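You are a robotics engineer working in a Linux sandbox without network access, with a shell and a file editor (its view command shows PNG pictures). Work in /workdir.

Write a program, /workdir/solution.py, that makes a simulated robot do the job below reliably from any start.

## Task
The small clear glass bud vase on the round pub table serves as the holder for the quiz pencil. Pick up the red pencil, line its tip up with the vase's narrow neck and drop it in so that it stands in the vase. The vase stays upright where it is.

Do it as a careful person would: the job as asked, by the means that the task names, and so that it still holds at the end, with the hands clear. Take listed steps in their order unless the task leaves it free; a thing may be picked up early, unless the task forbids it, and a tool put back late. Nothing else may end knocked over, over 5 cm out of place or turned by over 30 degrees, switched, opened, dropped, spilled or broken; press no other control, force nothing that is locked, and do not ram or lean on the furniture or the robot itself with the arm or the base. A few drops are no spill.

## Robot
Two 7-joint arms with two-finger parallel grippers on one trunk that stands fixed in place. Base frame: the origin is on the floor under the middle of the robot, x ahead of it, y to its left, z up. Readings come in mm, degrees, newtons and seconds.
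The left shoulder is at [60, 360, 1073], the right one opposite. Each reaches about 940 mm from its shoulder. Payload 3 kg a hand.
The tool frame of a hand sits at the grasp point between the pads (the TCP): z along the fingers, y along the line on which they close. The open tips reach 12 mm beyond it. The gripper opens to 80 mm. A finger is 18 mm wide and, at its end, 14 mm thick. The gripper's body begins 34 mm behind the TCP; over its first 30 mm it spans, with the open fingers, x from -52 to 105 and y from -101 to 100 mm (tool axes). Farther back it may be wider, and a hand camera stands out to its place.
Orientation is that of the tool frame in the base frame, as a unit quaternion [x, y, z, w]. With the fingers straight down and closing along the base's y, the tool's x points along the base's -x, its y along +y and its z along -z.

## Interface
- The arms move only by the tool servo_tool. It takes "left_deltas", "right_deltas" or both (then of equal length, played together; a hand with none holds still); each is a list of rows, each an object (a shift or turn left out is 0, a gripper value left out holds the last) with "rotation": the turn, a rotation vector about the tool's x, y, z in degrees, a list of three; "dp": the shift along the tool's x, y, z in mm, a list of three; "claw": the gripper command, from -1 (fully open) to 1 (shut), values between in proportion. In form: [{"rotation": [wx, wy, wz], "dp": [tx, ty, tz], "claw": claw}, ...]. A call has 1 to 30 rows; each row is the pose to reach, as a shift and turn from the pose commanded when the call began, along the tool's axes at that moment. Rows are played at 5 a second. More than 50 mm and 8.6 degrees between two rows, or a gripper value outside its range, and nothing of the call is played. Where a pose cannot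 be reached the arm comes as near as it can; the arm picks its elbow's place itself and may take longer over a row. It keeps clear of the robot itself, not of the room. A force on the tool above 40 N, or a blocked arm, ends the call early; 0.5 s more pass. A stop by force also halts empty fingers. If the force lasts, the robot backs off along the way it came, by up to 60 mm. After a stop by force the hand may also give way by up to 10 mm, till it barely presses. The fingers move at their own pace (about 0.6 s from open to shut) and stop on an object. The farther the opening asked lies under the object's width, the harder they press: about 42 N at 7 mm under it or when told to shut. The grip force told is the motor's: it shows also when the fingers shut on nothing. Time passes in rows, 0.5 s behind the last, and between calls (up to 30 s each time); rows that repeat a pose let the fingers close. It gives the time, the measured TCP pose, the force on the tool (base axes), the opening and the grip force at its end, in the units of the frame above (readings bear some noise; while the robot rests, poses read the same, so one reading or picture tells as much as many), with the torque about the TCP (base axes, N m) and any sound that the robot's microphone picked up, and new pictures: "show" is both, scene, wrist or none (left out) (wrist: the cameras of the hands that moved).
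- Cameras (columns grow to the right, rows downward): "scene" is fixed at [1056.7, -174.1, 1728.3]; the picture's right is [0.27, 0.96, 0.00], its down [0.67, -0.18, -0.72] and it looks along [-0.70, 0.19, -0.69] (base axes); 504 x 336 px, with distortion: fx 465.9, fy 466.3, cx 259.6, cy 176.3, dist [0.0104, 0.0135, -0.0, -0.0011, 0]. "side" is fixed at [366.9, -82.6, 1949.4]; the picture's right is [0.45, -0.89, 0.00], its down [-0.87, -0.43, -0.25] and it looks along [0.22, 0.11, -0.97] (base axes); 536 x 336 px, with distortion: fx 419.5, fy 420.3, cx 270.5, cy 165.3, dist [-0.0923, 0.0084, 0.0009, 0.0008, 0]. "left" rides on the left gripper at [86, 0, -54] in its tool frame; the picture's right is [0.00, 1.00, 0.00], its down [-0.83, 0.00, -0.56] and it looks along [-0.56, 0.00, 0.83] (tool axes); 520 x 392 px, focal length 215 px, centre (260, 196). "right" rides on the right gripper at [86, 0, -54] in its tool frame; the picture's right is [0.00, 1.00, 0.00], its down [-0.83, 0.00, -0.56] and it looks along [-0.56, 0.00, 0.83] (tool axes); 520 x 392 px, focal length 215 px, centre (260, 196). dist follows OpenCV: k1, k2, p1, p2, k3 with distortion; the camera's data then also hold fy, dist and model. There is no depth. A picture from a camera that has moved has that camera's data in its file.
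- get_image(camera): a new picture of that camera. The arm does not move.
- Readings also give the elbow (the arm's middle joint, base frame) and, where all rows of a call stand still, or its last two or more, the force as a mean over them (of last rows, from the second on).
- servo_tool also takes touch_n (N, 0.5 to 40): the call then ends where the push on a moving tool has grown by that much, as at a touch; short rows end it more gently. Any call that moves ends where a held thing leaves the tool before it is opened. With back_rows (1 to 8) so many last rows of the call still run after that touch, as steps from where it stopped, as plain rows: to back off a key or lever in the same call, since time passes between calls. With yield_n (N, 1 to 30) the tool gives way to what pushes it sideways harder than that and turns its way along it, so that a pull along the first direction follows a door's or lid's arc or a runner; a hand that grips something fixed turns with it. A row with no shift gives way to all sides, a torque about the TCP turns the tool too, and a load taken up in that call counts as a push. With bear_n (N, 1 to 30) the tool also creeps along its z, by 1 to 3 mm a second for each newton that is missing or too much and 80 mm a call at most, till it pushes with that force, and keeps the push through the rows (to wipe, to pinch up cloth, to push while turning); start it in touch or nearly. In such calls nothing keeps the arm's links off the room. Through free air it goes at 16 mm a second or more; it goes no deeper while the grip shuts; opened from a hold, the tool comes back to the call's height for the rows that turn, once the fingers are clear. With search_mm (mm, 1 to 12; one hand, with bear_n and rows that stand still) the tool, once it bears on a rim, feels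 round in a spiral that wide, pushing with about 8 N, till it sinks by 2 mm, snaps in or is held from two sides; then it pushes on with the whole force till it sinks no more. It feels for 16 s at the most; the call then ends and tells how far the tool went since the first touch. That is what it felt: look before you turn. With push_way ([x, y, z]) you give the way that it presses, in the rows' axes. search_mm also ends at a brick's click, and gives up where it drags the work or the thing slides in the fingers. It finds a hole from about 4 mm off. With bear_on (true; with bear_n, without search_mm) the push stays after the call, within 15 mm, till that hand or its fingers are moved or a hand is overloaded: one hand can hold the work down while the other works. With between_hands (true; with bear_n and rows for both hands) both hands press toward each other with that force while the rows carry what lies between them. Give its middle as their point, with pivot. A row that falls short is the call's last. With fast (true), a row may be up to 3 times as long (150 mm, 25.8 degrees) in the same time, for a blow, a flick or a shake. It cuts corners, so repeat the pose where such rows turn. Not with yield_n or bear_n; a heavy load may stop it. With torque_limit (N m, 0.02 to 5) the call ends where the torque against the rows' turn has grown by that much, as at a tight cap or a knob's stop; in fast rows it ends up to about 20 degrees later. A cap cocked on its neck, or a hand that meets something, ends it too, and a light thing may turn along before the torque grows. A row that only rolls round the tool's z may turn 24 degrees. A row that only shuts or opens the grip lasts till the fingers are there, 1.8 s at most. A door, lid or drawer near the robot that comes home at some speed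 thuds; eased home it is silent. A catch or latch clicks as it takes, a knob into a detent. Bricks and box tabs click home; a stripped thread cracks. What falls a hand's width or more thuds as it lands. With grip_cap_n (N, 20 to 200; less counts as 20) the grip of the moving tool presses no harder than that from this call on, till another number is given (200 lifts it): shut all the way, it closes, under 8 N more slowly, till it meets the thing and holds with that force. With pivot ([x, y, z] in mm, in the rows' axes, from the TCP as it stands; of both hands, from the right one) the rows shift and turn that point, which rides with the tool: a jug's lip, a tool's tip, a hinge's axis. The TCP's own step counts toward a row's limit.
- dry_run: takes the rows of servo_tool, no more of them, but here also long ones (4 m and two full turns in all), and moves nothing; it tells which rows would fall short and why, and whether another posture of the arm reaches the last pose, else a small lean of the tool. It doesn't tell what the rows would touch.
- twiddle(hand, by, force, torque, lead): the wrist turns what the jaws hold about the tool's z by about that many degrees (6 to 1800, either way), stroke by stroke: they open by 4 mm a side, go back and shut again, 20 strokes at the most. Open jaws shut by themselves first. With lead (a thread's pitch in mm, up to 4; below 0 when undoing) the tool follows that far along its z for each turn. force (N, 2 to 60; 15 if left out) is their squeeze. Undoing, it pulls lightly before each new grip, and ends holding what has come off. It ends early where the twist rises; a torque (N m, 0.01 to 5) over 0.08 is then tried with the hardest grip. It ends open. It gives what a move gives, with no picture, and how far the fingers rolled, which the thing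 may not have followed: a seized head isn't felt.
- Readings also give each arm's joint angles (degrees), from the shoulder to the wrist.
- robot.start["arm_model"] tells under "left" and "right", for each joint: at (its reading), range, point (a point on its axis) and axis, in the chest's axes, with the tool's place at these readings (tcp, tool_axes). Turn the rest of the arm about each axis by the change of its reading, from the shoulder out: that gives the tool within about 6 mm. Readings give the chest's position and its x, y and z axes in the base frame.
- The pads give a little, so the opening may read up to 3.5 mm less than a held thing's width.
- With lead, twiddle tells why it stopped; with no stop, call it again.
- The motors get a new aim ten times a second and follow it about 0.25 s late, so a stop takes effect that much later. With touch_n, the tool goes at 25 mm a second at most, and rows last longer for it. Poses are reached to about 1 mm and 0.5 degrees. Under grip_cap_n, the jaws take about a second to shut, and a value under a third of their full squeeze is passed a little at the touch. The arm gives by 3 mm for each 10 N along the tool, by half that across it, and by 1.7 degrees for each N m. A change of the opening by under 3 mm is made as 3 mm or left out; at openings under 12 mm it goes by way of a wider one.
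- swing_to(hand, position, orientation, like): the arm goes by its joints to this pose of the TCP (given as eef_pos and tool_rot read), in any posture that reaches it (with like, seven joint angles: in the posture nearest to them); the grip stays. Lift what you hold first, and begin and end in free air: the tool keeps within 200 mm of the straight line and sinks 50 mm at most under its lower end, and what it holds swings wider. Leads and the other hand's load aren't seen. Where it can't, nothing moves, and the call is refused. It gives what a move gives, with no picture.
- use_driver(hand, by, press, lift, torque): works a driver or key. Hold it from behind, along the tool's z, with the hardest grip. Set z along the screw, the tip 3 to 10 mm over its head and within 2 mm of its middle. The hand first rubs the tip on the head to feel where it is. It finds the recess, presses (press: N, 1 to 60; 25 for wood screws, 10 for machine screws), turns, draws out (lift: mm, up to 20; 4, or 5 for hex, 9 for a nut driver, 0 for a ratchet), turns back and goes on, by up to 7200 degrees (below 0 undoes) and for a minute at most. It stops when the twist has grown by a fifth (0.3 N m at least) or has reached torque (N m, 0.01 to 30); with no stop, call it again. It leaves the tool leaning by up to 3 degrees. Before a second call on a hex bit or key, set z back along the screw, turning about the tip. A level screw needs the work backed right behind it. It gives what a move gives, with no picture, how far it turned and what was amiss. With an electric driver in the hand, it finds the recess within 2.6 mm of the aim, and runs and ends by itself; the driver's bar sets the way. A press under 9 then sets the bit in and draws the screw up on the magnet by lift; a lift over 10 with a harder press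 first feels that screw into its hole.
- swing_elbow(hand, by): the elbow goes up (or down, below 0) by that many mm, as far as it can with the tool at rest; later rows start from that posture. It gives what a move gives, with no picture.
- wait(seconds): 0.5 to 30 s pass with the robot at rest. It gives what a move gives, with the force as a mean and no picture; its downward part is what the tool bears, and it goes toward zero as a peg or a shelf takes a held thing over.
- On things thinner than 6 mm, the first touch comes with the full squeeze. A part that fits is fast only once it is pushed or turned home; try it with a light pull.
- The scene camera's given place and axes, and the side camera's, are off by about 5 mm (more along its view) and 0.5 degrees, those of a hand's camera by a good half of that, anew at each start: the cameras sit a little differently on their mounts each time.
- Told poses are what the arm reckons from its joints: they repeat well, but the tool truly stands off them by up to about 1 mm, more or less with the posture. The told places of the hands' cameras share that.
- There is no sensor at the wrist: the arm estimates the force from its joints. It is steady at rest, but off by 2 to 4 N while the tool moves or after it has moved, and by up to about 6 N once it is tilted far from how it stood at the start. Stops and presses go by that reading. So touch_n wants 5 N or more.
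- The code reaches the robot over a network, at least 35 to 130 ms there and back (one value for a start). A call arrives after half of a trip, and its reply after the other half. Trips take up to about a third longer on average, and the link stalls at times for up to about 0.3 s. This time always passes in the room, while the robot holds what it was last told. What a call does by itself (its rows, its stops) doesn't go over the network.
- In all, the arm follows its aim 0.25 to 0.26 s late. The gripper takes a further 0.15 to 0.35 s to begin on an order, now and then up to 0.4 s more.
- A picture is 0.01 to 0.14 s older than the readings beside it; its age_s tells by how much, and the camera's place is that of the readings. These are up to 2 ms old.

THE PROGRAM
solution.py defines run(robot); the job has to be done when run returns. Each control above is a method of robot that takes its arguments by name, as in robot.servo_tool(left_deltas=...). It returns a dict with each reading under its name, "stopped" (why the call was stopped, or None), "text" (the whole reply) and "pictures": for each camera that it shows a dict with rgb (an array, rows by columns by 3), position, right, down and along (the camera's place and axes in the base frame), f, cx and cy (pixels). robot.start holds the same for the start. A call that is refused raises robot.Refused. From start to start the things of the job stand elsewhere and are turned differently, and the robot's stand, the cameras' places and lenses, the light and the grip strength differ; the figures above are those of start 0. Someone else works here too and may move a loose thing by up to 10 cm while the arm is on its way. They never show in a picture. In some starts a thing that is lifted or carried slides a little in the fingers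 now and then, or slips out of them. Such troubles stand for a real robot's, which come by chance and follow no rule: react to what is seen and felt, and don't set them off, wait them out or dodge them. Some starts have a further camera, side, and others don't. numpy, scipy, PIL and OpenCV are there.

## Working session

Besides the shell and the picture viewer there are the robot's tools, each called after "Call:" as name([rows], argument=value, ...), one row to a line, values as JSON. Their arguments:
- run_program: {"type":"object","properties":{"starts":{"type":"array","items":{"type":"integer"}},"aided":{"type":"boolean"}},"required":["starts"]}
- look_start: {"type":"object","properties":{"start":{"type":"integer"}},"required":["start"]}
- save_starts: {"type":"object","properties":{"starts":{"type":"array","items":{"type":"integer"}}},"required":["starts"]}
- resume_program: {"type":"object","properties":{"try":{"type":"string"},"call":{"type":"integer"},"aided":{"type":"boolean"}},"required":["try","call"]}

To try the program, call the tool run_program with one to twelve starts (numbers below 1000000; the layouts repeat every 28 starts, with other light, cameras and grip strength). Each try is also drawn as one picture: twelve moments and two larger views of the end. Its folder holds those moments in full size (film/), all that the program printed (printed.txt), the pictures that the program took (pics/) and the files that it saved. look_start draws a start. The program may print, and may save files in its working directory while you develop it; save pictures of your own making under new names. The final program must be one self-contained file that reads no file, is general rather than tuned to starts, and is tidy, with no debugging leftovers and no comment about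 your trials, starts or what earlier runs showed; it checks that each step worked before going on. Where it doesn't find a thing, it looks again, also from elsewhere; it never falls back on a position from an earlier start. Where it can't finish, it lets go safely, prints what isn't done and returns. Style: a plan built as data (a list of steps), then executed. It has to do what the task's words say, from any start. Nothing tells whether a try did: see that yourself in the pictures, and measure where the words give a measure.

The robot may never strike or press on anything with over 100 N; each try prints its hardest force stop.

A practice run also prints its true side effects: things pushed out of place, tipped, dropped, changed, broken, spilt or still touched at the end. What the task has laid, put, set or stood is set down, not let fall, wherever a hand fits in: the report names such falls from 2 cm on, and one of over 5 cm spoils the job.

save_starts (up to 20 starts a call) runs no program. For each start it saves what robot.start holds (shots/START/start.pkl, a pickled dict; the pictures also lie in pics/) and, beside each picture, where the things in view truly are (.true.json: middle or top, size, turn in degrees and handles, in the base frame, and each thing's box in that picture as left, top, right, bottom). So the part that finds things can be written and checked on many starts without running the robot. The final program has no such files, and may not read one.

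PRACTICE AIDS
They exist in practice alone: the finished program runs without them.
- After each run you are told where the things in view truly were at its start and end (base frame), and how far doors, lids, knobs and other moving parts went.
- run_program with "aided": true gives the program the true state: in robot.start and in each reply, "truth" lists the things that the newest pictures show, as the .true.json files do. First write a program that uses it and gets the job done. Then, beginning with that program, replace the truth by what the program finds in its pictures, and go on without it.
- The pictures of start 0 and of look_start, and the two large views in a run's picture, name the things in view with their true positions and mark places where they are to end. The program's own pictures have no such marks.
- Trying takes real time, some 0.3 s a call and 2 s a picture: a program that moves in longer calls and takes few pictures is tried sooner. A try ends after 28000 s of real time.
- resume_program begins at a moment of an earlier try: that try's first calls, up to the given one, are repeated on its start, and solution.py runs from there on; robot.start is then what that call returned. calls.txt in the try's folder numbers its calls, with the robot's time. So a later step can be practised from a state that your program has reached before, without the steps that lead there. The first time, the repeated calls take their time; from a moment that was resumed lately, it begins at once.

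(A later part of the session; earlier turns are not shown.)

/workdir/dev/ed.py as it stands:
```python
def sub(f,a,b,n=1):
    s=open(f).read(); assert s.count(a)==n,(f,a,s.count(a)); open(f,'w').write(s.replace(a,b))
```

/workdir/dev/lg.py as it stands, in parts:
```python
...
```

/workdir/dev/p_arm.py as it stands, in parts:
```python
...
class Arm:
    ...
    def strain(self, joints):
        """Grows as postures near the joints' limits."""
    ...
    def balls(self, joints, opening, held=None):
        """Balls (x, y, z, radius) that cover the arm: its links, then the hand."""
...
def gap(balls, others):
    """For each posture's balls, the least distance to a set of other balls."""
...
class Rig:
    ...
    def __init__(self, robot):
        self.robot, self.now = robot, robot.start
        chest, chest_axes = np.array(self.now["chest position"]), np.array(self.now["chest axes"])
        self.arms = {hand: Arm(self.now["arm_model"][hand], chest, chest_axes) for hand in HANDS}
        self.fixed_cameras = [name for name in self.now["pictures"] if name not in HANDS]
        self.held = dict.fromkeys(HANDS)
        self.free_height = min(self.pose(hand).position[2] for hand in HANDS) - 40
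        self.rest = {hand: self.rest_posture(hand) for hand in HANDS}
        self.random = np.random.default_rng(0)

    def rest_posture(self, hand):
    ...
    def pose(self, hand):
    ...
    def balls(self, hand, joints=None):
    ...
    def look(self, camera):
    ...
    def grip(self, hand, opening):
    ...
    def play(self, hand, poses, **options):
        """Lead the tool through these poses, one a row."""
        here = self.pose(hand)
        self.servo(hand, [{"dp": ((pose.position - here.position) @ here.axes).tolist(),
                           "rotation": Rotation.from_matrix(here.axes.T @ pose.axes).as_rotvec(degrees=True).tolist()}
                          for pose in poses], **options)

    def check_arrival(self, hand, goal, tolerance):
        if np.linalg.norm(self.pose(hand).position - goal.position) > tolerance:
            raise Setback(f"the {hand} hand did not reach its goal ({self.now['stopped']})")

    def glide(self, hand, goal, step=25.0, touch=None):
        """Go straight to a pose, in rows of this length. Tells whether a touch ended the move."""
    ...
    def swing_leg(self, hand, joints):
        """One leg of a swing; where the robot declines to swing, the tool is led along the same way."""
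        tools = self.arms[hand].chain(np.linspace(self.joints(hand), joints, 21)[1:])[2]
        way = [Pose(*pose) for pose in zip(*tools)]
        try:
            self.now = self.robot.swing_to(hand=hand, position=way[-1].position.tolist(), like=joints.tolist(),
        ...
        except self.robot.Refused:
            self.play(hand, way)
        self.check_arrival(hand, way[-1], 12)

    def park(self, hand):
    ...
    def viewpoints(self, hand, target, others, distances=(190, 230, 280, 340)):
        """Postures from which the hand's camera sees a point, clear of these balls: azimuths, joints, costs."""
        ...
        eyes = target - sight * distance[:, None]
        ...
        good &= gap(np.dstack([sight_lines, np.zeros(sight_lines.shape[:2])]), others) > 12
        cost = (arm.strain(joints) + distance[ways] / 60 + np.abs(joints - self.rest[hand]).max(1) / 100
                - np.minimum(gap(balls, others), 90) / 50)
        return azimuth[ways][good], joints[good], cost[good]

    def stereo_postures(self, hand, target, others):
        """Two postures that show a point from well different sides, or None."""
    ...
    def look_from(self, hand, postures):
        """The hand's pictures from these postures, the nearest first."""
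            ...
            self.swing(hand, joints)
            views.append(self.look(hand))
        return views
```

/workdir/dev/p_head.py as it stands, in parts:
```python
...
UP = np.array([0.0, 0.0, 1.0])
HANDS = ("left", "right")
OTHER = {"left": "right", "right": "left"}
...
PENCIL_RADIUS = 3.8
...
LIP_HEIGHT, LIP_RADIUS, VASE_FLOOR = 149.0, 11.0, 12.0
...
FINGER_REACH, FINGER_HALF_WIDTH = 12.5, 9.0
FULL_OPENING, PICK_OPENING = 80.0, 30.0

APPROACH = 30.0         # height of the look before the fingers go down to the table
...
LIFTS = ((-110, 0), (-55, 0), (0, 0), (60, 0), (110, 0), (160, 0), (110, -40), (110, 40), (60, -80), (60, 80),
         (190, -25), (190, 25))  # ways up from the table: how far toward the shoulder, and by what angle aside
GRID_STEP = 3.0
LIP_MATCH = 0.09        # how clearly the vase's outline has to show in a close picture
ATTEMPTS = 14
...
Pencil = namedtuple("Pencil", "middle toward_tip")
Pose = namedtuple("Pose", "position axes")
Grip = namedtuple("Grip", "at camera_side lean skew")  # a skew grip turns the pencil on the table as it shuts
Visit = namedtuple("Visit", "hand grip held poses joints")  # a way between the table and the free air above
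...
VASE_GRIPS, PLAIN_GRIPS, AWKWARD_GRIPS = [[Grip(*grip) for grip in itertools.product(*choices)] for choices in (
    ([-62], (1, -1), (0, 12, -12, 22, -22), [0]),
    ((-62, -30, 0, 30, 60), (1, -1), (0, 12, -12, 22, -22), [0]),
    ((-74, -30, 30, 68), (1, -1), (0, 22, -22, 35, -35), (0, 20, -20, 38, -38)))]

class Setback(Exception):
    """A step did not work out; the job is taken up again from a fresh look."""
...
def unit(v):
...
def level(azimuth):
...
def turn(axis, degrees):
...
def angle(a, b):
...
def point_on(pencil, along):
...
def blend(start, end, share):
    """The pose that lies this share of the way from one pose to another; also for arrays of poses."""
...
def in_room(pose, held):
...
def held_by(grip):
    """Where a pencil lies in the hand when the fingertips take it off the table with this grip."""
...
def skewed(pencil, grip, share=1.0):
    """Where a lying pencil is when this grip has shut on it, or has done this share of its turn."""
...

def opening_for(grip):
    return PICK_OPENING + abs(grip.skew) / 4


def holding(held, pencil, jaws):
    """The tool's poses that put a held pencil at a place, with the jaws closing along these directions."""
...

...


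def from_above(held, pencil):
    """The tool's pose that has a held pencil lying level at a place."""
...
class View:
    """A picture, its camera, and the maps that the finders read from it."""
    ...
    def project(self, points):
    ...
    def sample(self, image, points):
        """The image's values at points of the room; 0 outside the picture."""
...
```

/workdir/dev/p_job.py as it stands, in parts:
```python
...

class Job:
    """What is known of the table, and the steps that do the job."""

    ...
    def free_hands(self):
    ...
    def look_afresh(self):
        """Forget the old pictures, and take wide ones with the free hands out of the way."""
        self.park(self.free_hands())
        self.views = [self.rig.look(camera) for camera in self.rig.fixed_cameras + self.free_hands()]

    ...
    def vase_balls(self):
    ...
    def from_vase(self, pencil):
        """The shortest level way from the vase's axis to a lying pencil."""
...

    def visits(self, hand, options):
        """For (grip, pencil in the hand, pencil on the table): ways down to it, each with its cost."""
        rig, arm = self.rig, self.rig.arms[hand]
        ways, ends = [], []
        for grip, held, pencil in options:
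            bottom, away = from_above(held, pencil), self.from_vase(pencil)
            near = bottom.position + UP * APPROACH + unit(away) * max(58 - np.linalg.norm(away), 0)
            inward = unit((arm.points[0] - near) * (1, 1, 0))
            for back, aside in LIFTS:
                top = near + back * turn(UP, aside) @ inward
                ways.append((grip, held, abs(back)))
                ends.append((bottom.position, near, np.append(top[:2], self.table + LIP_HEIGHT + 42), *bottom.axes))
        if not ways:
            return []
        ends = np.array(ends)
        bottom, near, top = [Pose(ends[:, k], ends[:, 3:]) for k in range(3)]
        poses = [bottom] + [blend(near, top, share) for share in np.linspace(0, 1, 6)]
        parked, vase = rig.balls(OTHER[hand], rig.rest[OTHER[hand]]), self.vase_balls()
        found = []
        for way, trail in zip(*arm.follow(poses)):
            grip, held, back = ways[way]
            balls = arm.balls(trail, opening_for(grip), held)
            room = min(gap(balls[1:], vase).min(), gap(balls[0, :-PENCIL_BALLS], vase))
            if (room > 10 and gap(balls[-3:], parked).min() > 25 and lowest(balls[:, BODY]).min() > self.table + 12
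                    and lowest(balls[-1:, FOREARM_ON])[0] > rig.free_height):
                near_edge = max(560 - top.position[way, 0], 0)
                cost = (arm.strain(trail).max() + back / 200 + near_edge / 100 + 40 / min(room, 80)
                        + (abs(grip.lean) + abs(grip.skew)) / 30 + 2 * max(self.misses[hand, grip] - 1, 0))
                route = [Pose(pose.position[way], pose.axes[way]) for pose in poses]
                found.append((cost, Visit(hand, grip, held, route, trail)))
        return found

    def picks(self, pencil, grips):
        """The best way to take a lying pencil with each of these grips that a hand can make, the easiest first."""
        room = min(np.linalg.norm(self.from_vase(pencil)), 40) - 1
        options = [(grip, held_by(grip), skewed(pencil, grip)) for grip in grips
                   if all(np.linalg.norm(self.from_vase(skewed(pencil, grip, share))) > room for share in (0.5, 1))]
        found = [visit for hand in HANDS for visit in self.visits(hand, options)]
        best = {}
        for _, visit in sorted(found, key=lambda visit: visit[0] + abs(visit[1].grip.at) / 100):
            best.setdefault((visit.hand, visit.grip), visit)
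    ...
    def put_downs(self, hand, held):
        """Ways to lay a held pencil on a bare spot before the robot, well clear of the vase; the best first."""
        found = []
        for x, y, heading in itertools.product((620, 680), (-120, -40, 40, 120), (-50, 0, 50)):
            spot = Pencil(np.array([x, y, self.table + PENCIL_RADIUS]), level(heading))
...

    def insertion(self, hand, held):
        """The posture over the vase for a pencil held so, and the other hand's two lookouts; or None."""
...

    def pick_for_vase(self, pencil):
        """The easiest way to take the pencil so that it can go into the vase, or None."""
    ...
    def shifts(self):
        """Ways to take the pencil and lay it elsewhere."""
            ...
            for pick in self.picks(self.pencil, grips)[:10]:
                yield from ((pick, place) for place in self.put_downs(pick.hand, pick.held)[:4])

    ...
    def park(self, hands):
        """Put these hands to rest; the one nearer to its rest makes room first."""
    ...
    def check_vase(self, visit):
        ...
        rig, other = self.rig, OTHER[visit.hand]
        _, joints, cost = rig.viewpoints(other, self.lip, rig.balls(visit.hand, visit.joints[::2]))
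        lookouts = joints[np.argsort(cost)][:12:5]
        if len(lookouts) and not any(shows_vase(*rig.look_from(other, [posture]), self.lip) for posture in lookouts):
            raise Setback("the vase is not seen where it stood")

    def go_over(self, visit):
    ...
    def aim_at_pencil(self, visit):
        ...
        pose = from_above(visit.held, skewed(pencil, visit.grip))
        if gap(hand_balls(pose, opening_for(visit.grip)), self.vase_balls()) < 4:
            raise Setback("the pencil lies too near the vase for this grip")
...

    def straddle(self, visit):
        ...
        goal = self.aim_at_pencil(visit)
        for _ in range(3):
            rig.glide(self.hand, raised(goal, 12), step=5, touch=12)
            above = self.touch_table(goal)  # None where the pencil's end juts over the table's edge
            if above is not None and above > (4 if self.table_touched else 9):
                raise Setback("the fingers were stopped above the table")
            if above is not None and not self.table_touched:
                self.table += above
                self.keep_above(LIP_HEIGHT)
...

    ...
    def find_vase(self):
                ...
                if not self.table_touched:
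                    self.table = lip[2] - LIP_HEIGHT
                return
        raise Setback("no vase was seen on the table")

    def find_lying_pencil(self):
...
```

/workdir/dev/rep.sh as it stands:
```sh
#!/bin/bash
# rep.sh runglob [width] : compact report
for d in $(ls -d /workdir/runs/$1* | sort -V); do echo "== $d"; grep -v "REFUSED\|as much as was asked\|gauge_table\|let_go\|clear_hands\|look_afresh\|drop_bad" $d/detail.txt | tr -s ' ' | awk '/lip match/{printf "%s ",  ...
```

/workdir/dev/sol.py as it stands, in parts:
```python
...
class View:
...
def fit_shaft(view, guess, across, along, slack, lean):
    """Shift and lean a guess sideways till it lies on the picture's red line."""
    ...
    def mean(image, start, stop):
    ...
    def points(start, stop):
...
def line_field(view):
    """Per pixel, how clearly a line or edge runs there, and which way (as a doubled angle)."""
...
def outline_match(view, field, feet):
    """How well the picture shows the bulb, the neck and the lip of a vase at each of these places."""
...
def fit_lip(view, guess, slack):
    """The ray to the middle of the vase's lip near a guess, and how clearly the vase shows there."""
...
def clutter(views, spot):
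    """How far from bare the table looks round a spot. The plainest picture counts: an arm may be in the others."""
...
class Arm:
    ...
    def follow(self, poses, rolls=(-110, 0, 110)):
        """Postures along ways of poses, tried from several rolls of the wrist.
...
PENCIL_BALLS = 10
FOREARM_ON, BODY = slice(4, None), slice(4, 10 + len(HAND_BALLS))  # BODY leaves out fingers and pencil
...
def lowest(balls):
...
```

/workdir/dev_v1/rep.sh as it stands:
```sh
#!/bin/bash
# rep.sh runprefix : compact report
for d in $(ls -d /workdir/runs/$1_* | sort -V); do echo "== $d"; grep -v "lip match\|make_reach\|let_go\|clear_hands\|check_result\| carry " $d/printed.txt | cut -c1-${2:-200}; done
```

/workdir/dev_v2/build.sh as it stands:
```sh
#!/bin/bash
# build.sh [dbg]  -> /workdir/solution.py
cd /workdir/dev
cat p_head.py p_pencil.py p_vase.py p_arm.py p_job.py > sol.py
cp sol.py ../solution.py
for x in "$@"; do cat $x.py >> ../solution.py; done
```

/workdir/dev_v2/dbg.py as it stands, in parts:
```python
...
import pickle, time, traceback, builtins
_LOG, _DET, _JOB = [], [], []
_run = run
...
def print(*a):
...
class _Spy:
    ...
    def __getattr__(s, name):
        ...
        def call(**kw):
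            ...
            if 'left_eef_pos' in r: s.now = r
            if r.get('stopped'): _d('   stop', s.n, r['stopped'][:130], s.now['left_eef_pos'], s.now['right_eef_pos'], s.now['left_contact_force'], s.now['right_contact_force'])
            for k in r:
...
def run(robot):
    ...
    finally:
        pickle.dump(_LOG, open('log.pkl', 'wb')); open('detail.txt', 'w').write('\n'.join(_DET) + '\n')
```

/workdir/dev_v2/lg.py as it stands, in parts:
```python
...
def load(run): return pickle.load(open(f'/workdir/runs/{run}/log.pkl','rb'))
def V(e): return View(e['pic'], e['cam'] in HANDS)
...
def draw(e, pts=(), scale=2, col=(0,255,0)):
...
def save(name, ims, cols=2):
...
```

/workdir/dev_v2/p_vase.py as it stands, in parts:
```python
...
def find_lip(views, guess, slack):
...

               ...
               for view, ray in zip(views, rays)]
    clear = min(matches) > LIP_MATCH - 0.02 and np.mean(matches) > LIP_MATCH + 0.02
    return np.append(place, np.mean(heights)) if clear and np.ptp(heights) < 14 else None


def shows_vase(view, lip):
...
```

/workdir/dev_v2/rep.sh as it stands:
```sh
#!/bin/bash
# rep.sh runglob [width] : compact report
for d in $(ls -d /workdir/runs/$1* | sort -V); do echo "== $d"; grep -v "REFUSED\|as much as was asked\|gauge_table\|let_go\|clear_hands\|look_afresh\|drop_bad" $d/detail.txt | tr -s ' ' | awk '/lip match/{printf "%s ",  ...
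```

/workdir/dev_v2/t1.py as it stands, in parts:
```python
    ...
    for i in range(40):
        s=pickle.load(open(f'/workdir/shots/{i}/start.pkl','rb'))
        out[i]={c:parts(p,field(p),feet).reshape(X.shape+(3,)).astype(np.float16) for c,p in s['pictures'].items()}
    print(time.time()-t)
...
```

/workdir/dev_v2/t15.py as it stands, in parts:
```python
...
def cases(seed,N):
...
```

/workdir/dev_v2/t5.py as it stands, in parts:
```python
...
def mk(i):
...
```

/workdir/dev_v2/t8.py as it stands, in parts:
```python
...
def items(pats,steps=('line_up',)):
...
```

```bash
cd /workdir/dev; python3 - <<'E'
from lg import *
L=load('011_start26'); ims=[]; lip=np.array([651,-211,1215.])
for e in L:
    if e['step'] in('line_up','find_vase') and e['n'] in (3,5,95,96,97,105,107):
        v=V(e); r,m=fit_lip(v,lip,14); u=v.project(lip).astype(int)
        print(e['n'],e['cam'],round(m,2),round(np.linalg.norm(v.eye-lip)),u, outline_match(v,line_field(v),(v.eye+r*np.linalg.norm(v.eye-lip)-UP*LIP_HEIGHT)[None]))
        ims.append(draw(e,[],1))
save('a.png',ims,3)
E
```

```text
3 right 0.1 190 [261 192] [[0.03 0.06 0.2 ]]
5 right 0.18 192 [259 192] [[0.04 0.13 0.38]]
95 left 0.06 205 [273 194] [[0.01 0.09 0.13]]
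97 left 0.15 246 [261 205] [[0.05 0.12 0.27]]
105 left 0.15 229 [259 193] [[0.16 0.13 0.24]]
107 left 0.14 231 [261 194] [[-0.01  0.11  0.32]]
```

View /workdir/dev/a.png

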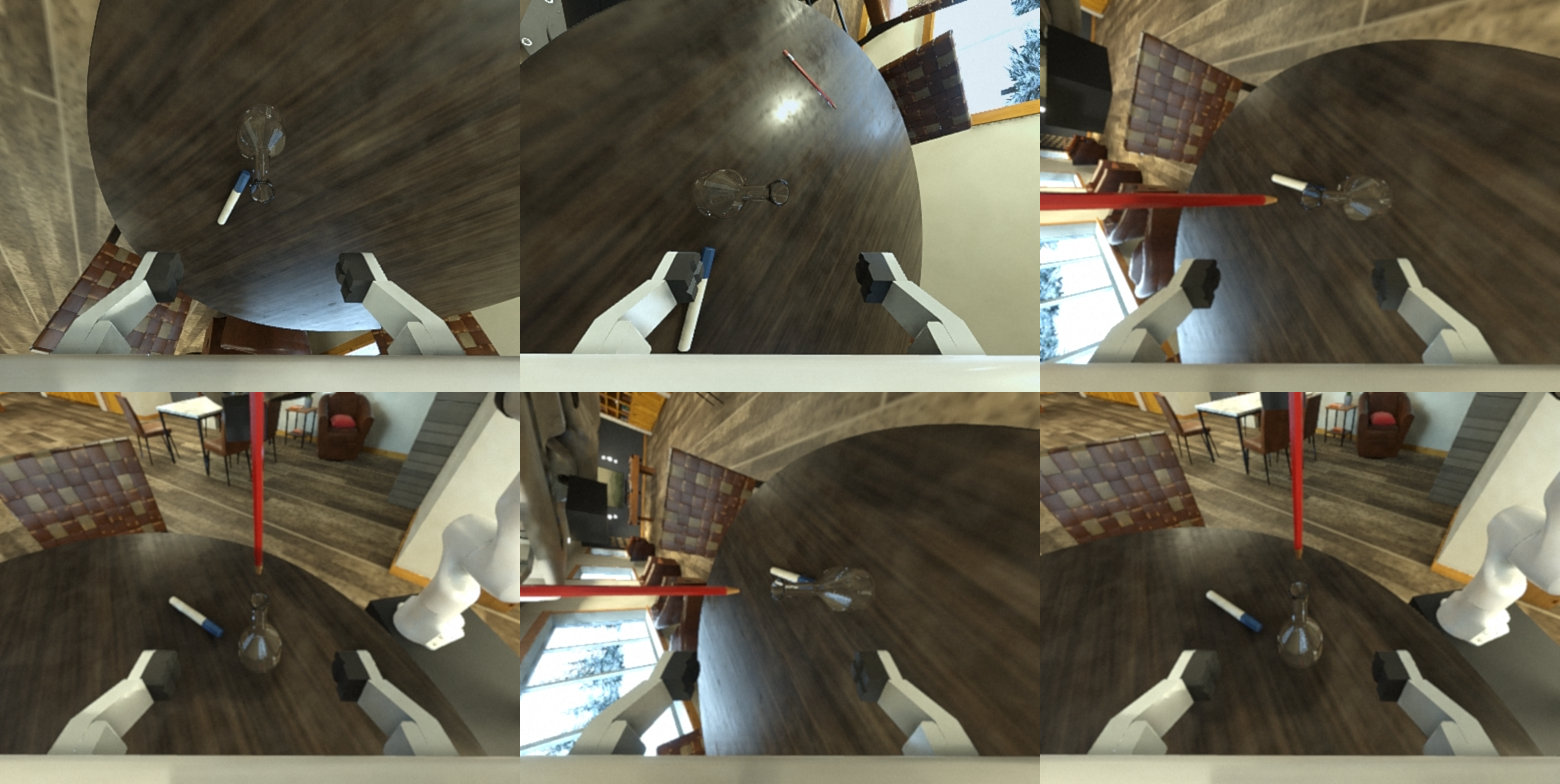

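```bash
cd /workdir/dev; cat > t18.py <<'E'
from lg import *
import glob,os
rows=[]
for d in sorted(d for p in sys.argv[1:] for d in glob.glob(f'/workdir/runs/{p}*')):
    for e in load(os.path.basename(d)):
        if e['step']=='line_up' and 'pencil' in e['truth'] and e['truth']['pencil']['tilt']>=89 and 'pencil' in e.get('fresh',[]):
            v=V(e); T=e['truth']; lip=np.array([*(T['bud vase'].get('centre') or T['bud vase']['top'])[:2],1215.]); pc=np.array(T['pencil']['centre'],float)
            r,m=fit_lip(v,e['lip'],14); ac=unit(np.cross(lip-v.eye,UP))
            el=(v.eye+r*np.linalg.norm(lip-v.eye)-lip)@ac
            f=fit_shaft(v,Pencil(pc,-UP),ac,np.arange(-20,70,2.),8,2); f=fit_shaft(v,f,ac,np.arange(-20,70,2.),2,1)
            ep=(point_on(f,60.)-point_on(Pencil(pc,-UP),60.))@ac
            rows.append((m,el-ep,os.path.basename(d),e['n']))
M=np.array([r[:2] for r in rows])
for lo,hi in((0,.07),(.07,.09),(.09,.11),(.11,.13),(.13,.16),(.16,.2),(.2,1)):
    s=M[(M[:,0]>=lo)&(M[:,0]<hi),1]
    if len(s): print(lo,hi,len(s),'rms %.2f max %.2f'%(np.sqrt((s**2).mean()),np.abs(s).max()))
print([(round(r[0],2),round(r[1],1),r[2][2:],r[3]) for r in rows if abs(r[1])>1.4])
E
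python3 t18.py 009 010 011 | sed 's/np.float..//g'; cd ..; dev/rep.sh 011_start22 220 | grep -A6 "AWK right (30"; dev/rep.sh 011_start21 260 | grep -B3 -A12 "left the tool" | cut -c1-260 | head -30
python3 - <<'E'
import sys; sys.path.insert(0,'/workdir/dev')
from lg import *
for r in ('011_start22','011_start21','011_start23'):
  for e in load(r):
    if e['step']=='bring_into_reach' and e['cam']==e['hand'] and e['now'][e['hand']+'_eef_pos'][2]<1120: print(r,e['n'],e['now'][e['hand']+'_eef_pos'],e['now'][e['hand']+'_width'])
E
```

```text
0 0.07 10 rms 6.99 max 15.34
0.07 0.09 2 rms 1.51 max 1.90
0.09 0.11 3 rms 1.22 max 1.43
0.11 0.13 7 rms 1.24 max 1.68
0.13 0.16 21 rms 0.83 max 1.54
0.16 0.2 53 rms 0.83 max 2.89
0.2 1 52 rms 0.97 max 4.44
[((0.26), (-2.2), '0_start12', 43), ((0.28), (-1.4), '0_start12', 47), ((0.23), (-1.7), '0_start16', 54), ((0.24), (-4.4), '0_start20', 70), ((0.17), (2.9), '1_start22', 117), ((0.2), (1.7), '1_start23', 104), ((0.18), (1.5), '1_start23', 110), ((0.06), (8.6), '1_start26', 95), ((0.06), (-1.8), '1_start26', 113), ((0.04), (-1.4), '1_start26', 175), ((0.14), (-1.5), '1_start26', 177), ((0.09), (-1.4), '1_start26', 212), ((0.06), (-9.6), '1_start26', 256), ((0.06), (-15.3), '1_start26', 274), ((0.04), (1.6), '1_start26', 292), ((0.13), (-1.5), '1_start26', 294), ((0.05), (-8.8), '1_start26', 342), ((0.07), (-1.9), '1_start26', 358), ((0.12), (-1.7), '1_start26', 360)]
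AWK right (30, 1, 22, -38) [ 620. -40. 1070.] -> [ 620. -40. 1070.]
 PENCIL 75 163.4 [620.0, -42.0, 1070.0] -> [611.0, -30.0, 1070.0] 28.0 1
[ 75 t=163 cpu 42] bring_into_reach right loose table 1066.4 lip [ 850. -177.7 1214.3] pencil [ 621.3 -41.1 1070.2] Grip(at=-62, camera_side=-1, lean=0, skew=0)
Could not lay the pencil where its eraser end can be taken: the pencil is not in the fingers
[ 77 t=167 cpu 0] get_clear right loose table 1066.4 lip [ 850. -177.7 1214.3] pencil [ 621.3 -41.1 1070.2] Grip(at=-62, camera_side=-1, lean=0, skew=0)
Could not get clear of table and vase: the right hand did not reach its goal (None)
[ 79 t=170 cpu 0] get_clear right loose table 1066.4 lip [ 850. -177.7 1214.3] pencil [ 621.3 -41.1 1070.2] Grip(at=-62, camera_side=-1, lean=0, skew=0)
0.18  PENCIL 76 153.1 [629.0, 45.0, 1070.0] -> [622.0, 54.0, 1070.0] 50.0 156
0.18  laid [617.0, 119.0, 1070.0] 50.0 50.0
[ 90 t=174 cpu 14] bring_into_reach left loose table 1066.3 lip [ 792.5 -60.3 1213.9] pencil [ 620. 120. 1070.1] Grip(at=-62, camera_side=1, lean=0, skew=0)
0.19  stop 106 stopped in row 5 (left hand): the held thing left the tool; the commanded pose is now the measured one [579.9, 72.6, 1180.3] [758.8, -127.4, 1288.8] [0.7, 1.3, -1.3] [-0.2, -1.7, 2.0]
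[106 t=199 cpu 1] pick_up left held table 1066.3 lip [ 792.5 -60.3 1213.9] pencil [ 615.5 114.6 1070.1] Grip(at=-62, camera_side=1, lean=0, skew=0)
Could not pick up the pencil: the left hand did not reach its goal (stopped in row 5 (left hand): the held thing left the tool; the commanded pose is now the measured one)
[109 t=204 cpu 0] get_clear left loose table 1066.3 lip [ 792.5 -60.3 1213.9] pencil [ 615.5 114.6 1070.1] Grip(at=-62, camera_side=1, lean=0, skew=0)
0.19 0.19 [121 t=216 cpu 1] find_vase left loose table 1066.3 lip [ 792.4 -59. 1215.1] pencil [ 615.5 114.6 1070.1] Grip(at=-62, camera_side=1, lean=0, skew=0)
[121 t=216 cpu 0] find_lying_pencil left loose table 1066.3 lip [ 792.4 -59. 1215.1] pencil [ 612.5 115.9 1070.1] Grip(at=-62, camera_side=1, lean=0, skew=0)
[121 t=216 cpu 1] bring_into_reach left loose table 1066.3 lip [ 792.4 -59. 1215.1] pencil [ 612.5 115.9 1070.1] Grip(at=-62, camera_side=1, lean=0, skew=0)
0.18 [137 t=243 cpu 1] pick_up left held table 1066.3 lip [ 792.4 -59. 1215.1] pencil [ 606.3 103.5 1070.1] Grip(at=-62, camera_side=1, lean=0, skew=0)
[141 t=252 cpu 1] carry left held table 1066.3 lip [ 792.4 -59. 1215.1] pencil [ 606.3 103.5 1070.1] Grip(at=-62, camera_side=1, lean=0, skew=0)
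0.20 0.29  measure 146 [6.4 0.9] held [64.4 4.1 8.6] [0.2 0.9] true p-v [ 3. -3. 137.] tilt 89 est [ 3.3 -2.6 137.6]
0.28 0.19  measure 151 [0.8 0.3] held [64.6 4.4 8.6] [0.2 0.7] true p-v [ 0. -1. 111.] tilt 90 est [ 0.9 0.1 110.5]
[151 t=264 cpu 1] line_up left held table 1066.3 lip [ 791.9 -54.4 1216.3] pencil [ 606.3 103.5 1070.1] Grip(at=-62, camera_side=1, lean=0, skew=0)
 measure 158 [0.9 0.5] held [64.6 3.8 7.9] [-0. 1.] true p-v [-1. -1. 73.] tilt 89 est [-0.6 0.5 72.2]
[158 t=274 cpu 0] enter_neck left held table 1066.3 lip [ 791.9 -54.4 1216.3] pencil [ 606.3 103.5 1070.1] Grip(at=-62, camera_side=1, lean=0, skew=0)
[172 t=304 cpu 0] lower left held table 1066.3 lip [ 792.7 -53. 1216.3] pencil [ 606.3 103.5 1070.1] Grip(at=-62, camera_side=1, lean=0, skew=0)
011_start22 17 [454.1, -86.6, 1110.4] 40.2
011_start22 20 [454.1, -88.3, 1081.4] 40.2
011_start22 44 [607.6, -59.7, 1110.1] 34.7
011_start22 47 [606.5, -57.3, 1081.1] 34.7
011_start22 71 [633.8, -17.9, 1111.2] 39.4
011_start22 74 [636.8, -19.2, 1081.2] 39.4
011_start21 16 [573.2, -161.2, 1108.4] 40.0
011_start21 19 [574.1, -160.9, 1078.8] 40.0
011_start21 43 [632.4, 62.2, 1111.5] 39.6
011_start21 46 [631.5, 61.8, 1081.6] 39.6
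011_start21 72 [605.7, 32.7, 1112.1] 35.2
011_start21 75 [609.1, 37.8, 1081.8] 35.2
011_start23 12 [615.1, 100.9, 1113.8] 30.4
011_start23 15 [615.2, 101.2, 1082.0] 30.2
011_start23 39 [628.3, 179.1, 1113.2] 34.9
011_start23 42 [632.2, 179.6, 1080.8] 34.9
011_start23 65 [653.9, -116.8, 1111.3] 39.5
011_start23 68 [650.3, -120.1, 1080.8] 39.5
```

```bash
cd /workdir/dev; python3 - <<'E'
from ed import sub
sub('dbg.py',"            if r.get('stopped'):","            if 'left_eef_pos' in r: _CALLS.append(f\"{s.n} {name} {s.step} t={r['time']} \"+' | '.join(f\"{r[h+'_eef_pos']} w={r[h+'_width']} F={r[h+'_contact_force']}\" for h in HANDS)+' '+str(kw)[-150:]+' '+str(r.get('text'))[:0])\n            if r.get('stopped'):")
sub('dbg.py',"_LOG, _DET, _JOB = [], [], []","_LOG, _DET, _JOB, _CALLS = [], [], [], []")
sub('dbg.py',"pickle.dump(_LOG, open('log.pkl', 'wb'));","pickle.dump(_LOG, open('log.pkl', 'wb')); open('moves.txt', 'w').write('\\n'.join(_CALLS) + '\\n');")
E
sed -n 72,84p ../runs/011_start22/calls.txt; head -3 ../runs/011_start22/calls.txt; ls ../runs/011_start22/film
cat > /workdir/solution.py <<'E'
def run(robot):
    s=robot.start
    def show(r): print(r['time'],r['right_eef_pos'],r['right_tool_rot'],r['right_width'],r['right_contact_force'],r['right_finger_force'],r.get('stopped'))
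    show(s)
    print(s['text'][:900])
    show(robot.servo_tool(right_deltas=[{"claw":0.25}]*3))
    show(robot.wait(seconds=1))
E
```

```text
72 159.6 s servo_tool
73 161.6 s servo_tool
74 161.6 s get_image
75 163.4 s servo_tool
76 165.8 s servo_tool
77 166.8 s servo_tool
78 167.7 s servo_tool
79 170.3 s servo_tool
80 172.3 s swing_to
81 174.3 s swing_to
82 176.3 s swing_to
83 176.3 s get_image
84 176.4 s get_image
1 5.3 s swing_to
2 7.2 s swing_to
3 8.9 s swing_to
00_0s.png
01_27s.png
02_44s.png
03_62s.png
04_77s.png
05_103s.png
06_128s.png
07_152s.png
08_176s.png
09_210s.png
10_252s.png
11_287s.png
```

Call:
resume_program(try="011_start22", call=75)

```text
start 22: the program ran to its end; ended at 167 s after 2 calls; force stops 0; side effects: none; picture: runs/012_start22/film.png
truly, at the start (base frame, mm): pencil middle [513.0, -125.0, 1070.0], turned -34.0 degrees; bud vase top [848.0, -177.0, 1078.0], turned 167.0 degrees; marker middle [792.0, -339.0, 1075.0], turned -135.0 degrees
truly, at the end (base frame, mm): pencil middle [611.0, -31.0, 1070.0], turned 28.0 degrees; bud vase middle [848.0, -177.0, 1141.0], turned 167.0 degrees; marker middle [796.0, -335.0, 1074.0], turned -135.0 degrees; far pub table middle [997.0, -63.0, 533.0], turned -73.0 degrees
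163.4 [635.8, -17.9, 1087.8] [0.977, 0.092, 0.192, -0.02] 0.0 [-1.2, -1.0, 9.7] 28.4 None
time: 163.4
left_eef_pos: [410.0, 358.9, 1382.8]
left_tool_rot: [-0.002, 1.0, -0.001, -0.001]
left_contact_force: [0.0, 1.2, 0.1]
left_mean force: [0.05, 1.21, -0.09]
left_torque: [-0.15, 0.11, 0.16]
left_width: 30.4
left_finger_force: 0.1
left_joint angles: [19.6, -29.0, -12.0, 99.6, -6.0, 108.9, 7.5]
left_elbow: [-12.1, 404.0, 1389.1]
right_eef_pos: [635.8, -17.9, 1087.8]
right_tool_rot: [0.977, 0.092, 0.192, -0.02]
right_contact_force: [-1.2, -1.0, 9.7]
right_mean force: [-1.18, -0.75, 6.05]
right_torque: [0.12, 0.25, 0.1]
right_width: 0.0
right_finger_force: 28.4
right_joint angles: [16.9, 11.3, 15.8, 108.5, -16.6, 40.8, -148.2]
right_elbow: [187.1, -298.2, 1367.0]
right joints allow a turn about the tool's z of: [270.0, -60.0]
chest position: [-0.3, -0.2, 1073.1]
chest axes: [[1.0, 0.0, 0.0003], [0.0, 1.0, 0.0], [-0.0003, 0.0, 1.0]]
165.4 [635.8, -17.7, 1087.4] [0.977, 0.092, 0.192, -0.02] 30.0 [1.1, -0.6, -1.4] 0.1 None
166.9 [635.7, -17.7, 1087.3] [0.977, 0.092, 0.192, -0.02] 30.0 [1.1, -0.6, -1.4] 0.0 None
```

```bash
cd /workdir/dev; python3 - <<'E'
from lg import *
from t1 import truth
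ims=[]
for i in range(28):
    s=pickle.load(open(f'/workdir/shots/{i}/start.pkl','rb')); v=View(s['pictures']['scene'],False)
    y,x=np.meshgrid(np.arange(-420,420,4.),np.arange(280,900,4.)); g=np.dstack([x,y,0*x+1066])
    im=np.clip(v.sample(v.rgb,g)*1.4,0,255).astype(np.uint8).copy()
    for X in (534,620,680):
        for Y in (-200,-120,0,120,200): cv2.circle(im,(int((Y+420)/4),int((X-280)/4)),1,(0,255,0),-1)
    cv2.putText(im,str(i),(2,14),0,0.5,(255,255,0),1); ims.append(im)
save('a.png',ims,7)
E
```

```text
(no output)
```

View /workdir/dev/a.png

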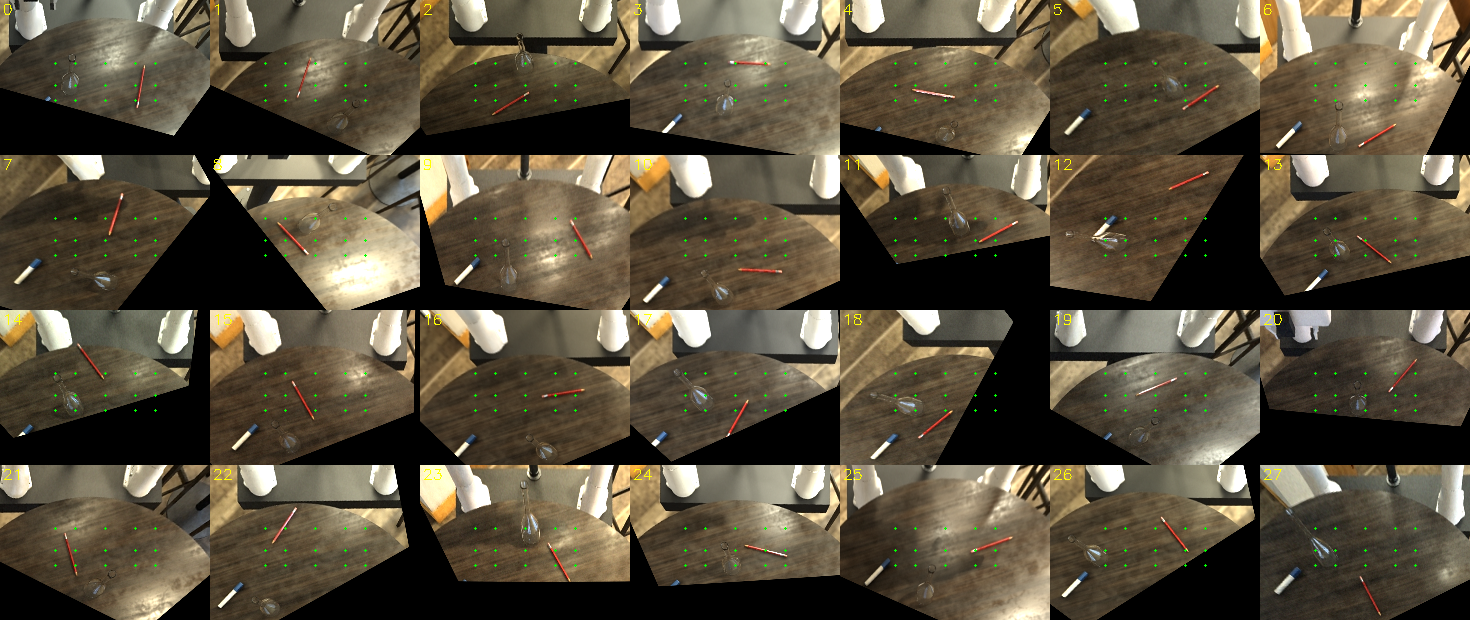

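```bash
cd /workdir/dev; python3 - <<'E'
from ed import sub
sub('p_arm.py','''        self.random = np.random.default_rng(0)
''','''        self.last_eyes, self.shunned_eyes = [], []
        self.random = np.random.default_rng(0)
''')
sub('p_arm.py','''        here = self.pose(hand)
        twist = Rotation.from_matrix(here.axes.T @ goal.axes).magnitude()
        count = max(np.linalg.norm(goal.position - here.position) / step, np.degrees(twist) / 4)
        shares = np.linspace(0, 1, int(np.clip(np.ceil(count), 2, 30)) + 1)[1:]
        self.play(hand, [blend(here, goal, share) for share in shares], **({"touch_n": touch} if touch else {}))
        if touch and self.now["stopped"]:
            return True
        self.check_arrival(hand, goal, 6)
        return False
''','''        for _ in range(2):
            here = self.pose(hand)
            twist = Rotation.from_matrix(here.axes.T @ goal.axes).magnitude()
            count = max(np.linalg.norm(goal.position - here.position) / step, np.degrees(twist) / 4)
            shares = np.linspace(0, 1, int(np.clip(np.ceil(count), 2, 30)) + 1)[1:]
            self.play(hand, [blend(here, goal, share) for share in shares], **({"touch_n": touch} if touch else {}))
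            if touch and self.now["stopped"]:
                return True
            if self.distance(hand, goal) < 6:
                return False
            if self.now["stopped"]:
                break
        raise self.fell_short(hand)
''')
sub('p_arm.py','''    def check_arrival(self, hand, goal, tolerance):
        if np.linalg.norm(self.pose(hand).position - goal.position) > tolerance:
            raise Setback(f"the {hand} hand did not reach its goal ({self.now['stopped']})")
''','''    def distance(self, hand, goal):
        return np.linalg.norm(self.pose(hand).position - goal.position)

    def fell_short(self, hand):
        return Setback(f"the {hand} hand did not reach its goal ({self.now['stopped'] or 'out of reach'})")
''')
sub('p_arm.py','''        self.check_arrival(hand, way[-1], 12)
''','''        if self.distance(hand, way[-1]) > 12:
            raise self.fell_short(hand)
''')
sub('p_arm.py','''        cost = (arm.strain(joints) + distance[ways] / 60 + np.abs(joints - self.rest[hand]).max(1) / 100
                - np.minimum(gap(balls, others), 90) / 50)
''','''        cost = (arm.strain(joints) + distance[ways] / 60 + np.abs(joints - self.rest[hand]).max(1) / 100
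                - np.minimum(gap(balls, others), 90) / 50
                + 4 * sum(angle(sight[ways], target - eye) < 14 for eye in self.shunned_eyes))
''')
sub('p_arm.py','''            views.append(self.look(hand))
        return views
''','''            views.append(self.look(hand))
        self.last_eyes = [view.eye for view in views]
        return views

    def shun_last_look(self):
        """Look from other sides from now on: glare or a thing behind the glass may have spoilt the last pictures."""
        self.shunned_eyes += self.last_eyes
        self.last_eyes = []
''')
sub('p_job.py','''        _, joints, cost = rig.viewpoints(other, self.lip, rig.balls(visit.hand, visit.joints[::2]))
        lookouts = joints[np.argsort(cost)][:12:5]
        if len(lookouts) and not any(shows_vase(*rig.look_from(other, [posture]), self.lip) for posture in lookouts):
            raise Setback("the vase is not seen where it stood")
''','''        for _ in range(3):
            _, joints, cost = rig.viewpoints(other, self.lip, rig.balls(visit.hand, visit.joints[::2]))
            if not len(joints) or shows_vase(*rig.look_from(other, [joints[np.argmin(cost)]]), self.lip):
                return
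            rig.shun_last_look()
        raise Setback("the vase is not seen where it stood")
''')
sub('p_job.py','''                    self.table = lip[2] - LIP_HEIGHT
                return
''','''                    self.table = lip[2] - LIP_HEIGHT
                return
            self.rig.shun_last_look()
''')
sub('p_job.py','''        self.park(self.free_hands())
        self.views = [self.rig.look''','''        self.rig.shun_last_look()
        self.park(self.free_hands())
        self.views = [self.rig.look''')
sub('p_job.py','(620, 680), (-120, -40, 40, 120), (-50, 0, 50)','(620, 680), np.arange(-200, 201, 80), (-50, 0, 50)')
sub('p_job.py','''+ (abs(grip.lean) + abs(grip.skew)) / 30 + 2 * max(self.misses[hand, grip] - 1, 0))''','''+ abs(grip.lean) / 30 + (grip.skew / 20) ** 2 + 2 * max(self.misses[hand, grip] - 1, 0))''')
sub('p_head.py','(0, 20, -20, 38, -38)','(0, 20, -20, 36, -36)')
sub('p_vase.py','min(matches) > LIP_MATCH - 0.02 and','min(matches) > LIP_MATCH and')
sub('p_head.py','LIP_MATCH = 0.09 ','LIP_MATCH = 0.085')
E
./build.sh dbg; python3 - <<'E'
from t5 import *
j,T=mk(26)
print([x.shape for x in j.rig.viewpoints('left',np.array([3000,0,1200.]),j.rig.balls('right'))], j.rig.stereo_postures('left',np.array([3000,0,1200.]),j.rig.balls('right')))
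print(j.picks(Pencil(np.array([2000,0,1070.]),level(np.array(0.))),VASE_GRIPS))
for i in range(28):
    j,T=mk(i); n=[len({tuple(v.poses[0].position.round()) for v in j.put_downs(h,held_by(g))}) for h in HANDS for g in (Grip(0,1,0,0),Grip(-74,1,35,0),Grip(68,-1,-35,0))]; print(i,n,end='; ')
E
```

```text
[(0,), (0, 7), (0,)] None
[]
0 [6, 13, 4, 3, 11, 0]; 1 [7, 12, 4, 8, 17, 7]; 2 [2, 6, 2, 2, 6, 1]; 3 [4, 12, 4, 3, 9, 1]; 4 [7, 18, 6, 7, 18, 6]; 5 [1, 8, 0, 4, 9, 3]; 6 [9, 22, 8, 9, 21, 6]; 7 [7, 16, 5, 7, 15, 5]; 8 [4, 10, 2, 3, 9, 0]; 9 [8, 17, 7, 7, 13, 4]; 10 [8, 22, 8, 8, 22, 7]; 11 [3, 8, 0, 5, 10, 2]; 12 [6, 12, 4, 3, 10, 0]; 13 [4, 10, 4, 1, 8, 0]; 14 [6, 15, 5, 3, 10, 0]; 15 [8, 18, 8, 7, 16, 6]; 16 [9, 21, 7, 9, 23, 8]; 17 [6, 13, 4, 3, 10, 0]; 18 [6, 13, 4, 3, 10, 0]; 19 [8, 17, 7, 7, 13, 4]; 20 [4, 11, 2, 3, 9, 1]; 21 [8, 18, 6, 7, 14, 3]; 22 [9, 25, 8, 8, 21, 6]; 23 [3, 9, 0, 4, 9, 2]; 24 [2, 9, 2, 2, 7, 1]; 25 [8, 18, 7, 7, 16, 5]; 26 [8, 17, 6, 5, 14, 1]; 27 [6, 13, 5, 3, 10, 0]; 
```

```bash
cd /workdir/dev; python3 - <<'E'
from ed import sub
sub('p_head.py','''def opening_for(grip):
    return PICK_OPENING + abs(grip.skew) / 4


''','')
sub('p_head.py','80.0, 30.0','80.0, 34.0')
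sub('p_job.py','opening_for(visit.grip)','PICK_OPENING',2)
s=open('p_job.py').read()
a=s.index('    def visits('); b=s.index('    def insertion(')
s=s[:a]+'''    def visits(self, hand, options):
        """For each (cost, grip, pencil in the hand, pencil on the table), the best way down to it, with its cost."""
        rig, arm = self.rig, self.rig.arms[hand]
        ends = []
        for _, _, held, pencil in options:
            bottom, away = from_above(held, pencil), self.from_vase(pencil)
            near = bottom.position + UP * APPROACH + unit(away) * max(58 - np.linalg.norm(away), 0)
            inward = unit((arm.points[0] - near) * (1, 1, 0))
            for back, aside in LIFTS:
                top = near + back * turn(UP, aside) @ inward
                ends.append((bottom.position, near, (*top[:2], self.table + LIP_HEIGHT + 42), *bottom.axes))
        if not ends:
            return []
        ends = np.array(ends)
        bottom, near, top = [Pose(ends[:, k], ends[:, 3:]) for k in range(3)]
        poses = [bottom] + [blend(near, top, share) for share in np.linspace(0, 1, 6)]
        parked, vase = rig.balls(OTHER[hand], rig.rest[OTHER[hand]]), self.vase_balls()
        best = {}
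        for way, trail in zip(*arm.follow(poses)):
            option, lift = divmod(way, len(LIFTS))
            cost, grip, held, _ = options[option]
            balls = arm.balls(trail, PICK_OPENING, held)
            room = min(gap(balls[1:], vase).min(), gap(balls[0, :-PENCIL_BALLS], vase))
            if (room > 10 and gap(balls[-3:], parked).min() > 25 and lowest(balls[:, BODY]).min() > self.table + 12
                    and lowest(balls[-1:, FOREARM_ON])[0] > rig.free_height):
                near_edge = max(560 - top.position[way, 0], 0)
                cost += arm.strain(trail).max() + abs(LIFTS[lift][0]) / 200 + near_edge / 100 + 40 / min(room, 80)
                if option not in best or cost < best[option][0]:
                    route = [Pose(pose.position[way], pose.axes[way]) for pose in poses]
                    best[option] = cost, Visit(hand, grip, held, route, trail)
        return list(best.values())

    def picks(self, pencil, grips):
        """Ways to take a lying pencil with these grips, the easiest first."""
        room = min(np.linalg.norm(self.from_vase(pencil)), 40) - 1
        grips = [grip for grip in grips
                 if all(np.linalg.norm(self.from_vase(skewed(pencil, grip, share))) > room for share in (0.5, 1))]
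        found = []
        for hand in HANDS:
            found += self.visits(hand, [(awkwardness(grip) + 2 * max(self.misses[hand, grip] - 1, 0),
                                         grip, held_by(grip), skewed(pencil, grip)) for grip in grips])
        return cheapest_first(found)

    def put_downs(self, hand, held):
        """Ways to lay a held pencil on a bare spot before the robot, well clear of the vase; the best first."""
        options = []
        for x, y, heading in itertools.product((620, 680), range(-200, 201, 80), (0, 50, -50, 130, -130, 180)):
            spot = Pencil(np.array([x, y, self.table + PENCIL_RADIUS]), level(heading))
            if np.linalg.norm(self.from_vase(spot)) > 140:
                distance = np.linalg.norm(spot.middle - self.pencil.middle)
                options.append((distance / 200 + 10 * clutter(self.views, spot) + (abs(heading) > 90), None, held, spot))
        return cheapest_first(self.visits(hand, options))

'''+s[b:]
open('p_job.py','w').write(s)
sub('p_head.py','''def holding(held''','''def awkwardness(grip):
    return abs(grip.at) / 100 + abs(grip.lean) / 30 + (grip.skew / 20) ** 2


def holding(held''')
sub('p_job.py','''class Job:''','''def cheapest_first(options):
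    return [option for _, option in sorted(options, key=lambda pair: pair[0])]


class Job:''')
sub('p_job.py','pick.held)[:4])','pick.held)[:5])')
E
./build.sh dbg; cat > t19.py <<'E'
from t15 import *
res=Counter()
def plan(j):
    v=j.pick_for_vase(j.pencil)
    if v: return 'direct',v
    for pick,place in j.shifts():
        if j.pick_for_vase(in_room(place.poses[0], pick.held)): return ('plain' if pick.grip in PLAIN_GRIPS else 'awkward'),pick
    return 'FAIL',None
mx=0
for kind,i,p,d in cases(int(sys.argv[1]),int(sys.argv[2])):
    if kind=='nearvase': continue
    j,T=mk(i); j.pencil=p; t0=time.time(); r,v=plan(j); res[kind,r]+=1; mx=max(mx,time.time()-t0)
    if r in('FAIL','awkward'): print(kind,i,r,v and (v.hand,*v.grip),'p',p.middle[:2].round(),round(np.degrees(np.arctan2(p.toward_tip[1],p.toward_tip[0]))),'vase',j.lip[:2],'d',round(d),round(time.time()-t0),flush=True)
print(sorted(res.items()),mx)
E
export OMP_NUM_THREADS=1 OPENBLAS_NUM_THREADS=1; python3 t19.py 1 150 > /tmp/o1 2>&1 & python3 t19.py 3 150 > /tmp/o2 2>&1; wait; cat /tmp/o1 /tmp/o2
```

```text
move 5 awkward ('left', 68, 1, 0, -20) p [719. 112.] 123 vase [635.  84.] d 86 9
move 6 awkward ('left', 68, -1, -22, 20) p [851. -34.] 121 vase [ 858. -112.] d 35 6
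drop 6 awkward ('left', 68, -1, -35, 36) p [893. -42.] 113 vase [ 858. -112.] d 59 6
move 27 awkward ('left', -74, 1, 35, -36) p [886. -29.] 28 vase [ 674. -141.] d 154 6
drop 6 FAIL None p [899.  54.] -88 vase [ 858. -112.] d 91 4
drop 16 FAIL None p [825. 114.] 76 vase [861. 105.] d 37 2
[(('drop', 'FAIL'), 2), (('drop', 'awkward'), 1), (('drop', 'direct'), 33), (('drop', 'plain'), 14), (('move', 'awkward'), 3), (('move', 'direct'), 34), (('move', 'plain'), 13)] 8.8338303565979
drop 9 FAIL None p [802.  -5.] 48 vase [806. -68.] d 45 4
move 18 awkward ('right', -74, 1, 35, -36) p [ 718. -118.] 129 vase [ 673. -110.] d 30 8
move 18 awkward ('left', 68, -1, -35, -36) p [804. -99.] 129 vase [ 673. -110.] d 109 7
[(('drop', 'FAIL'), 1), (('drop', 'direct'), 32), (('drop', 'plain'), 17), (('move', 'awkward'), 2), (('move', 'direct'), 44), (('move', 'plain'), 4)] 7.510894775390625
```

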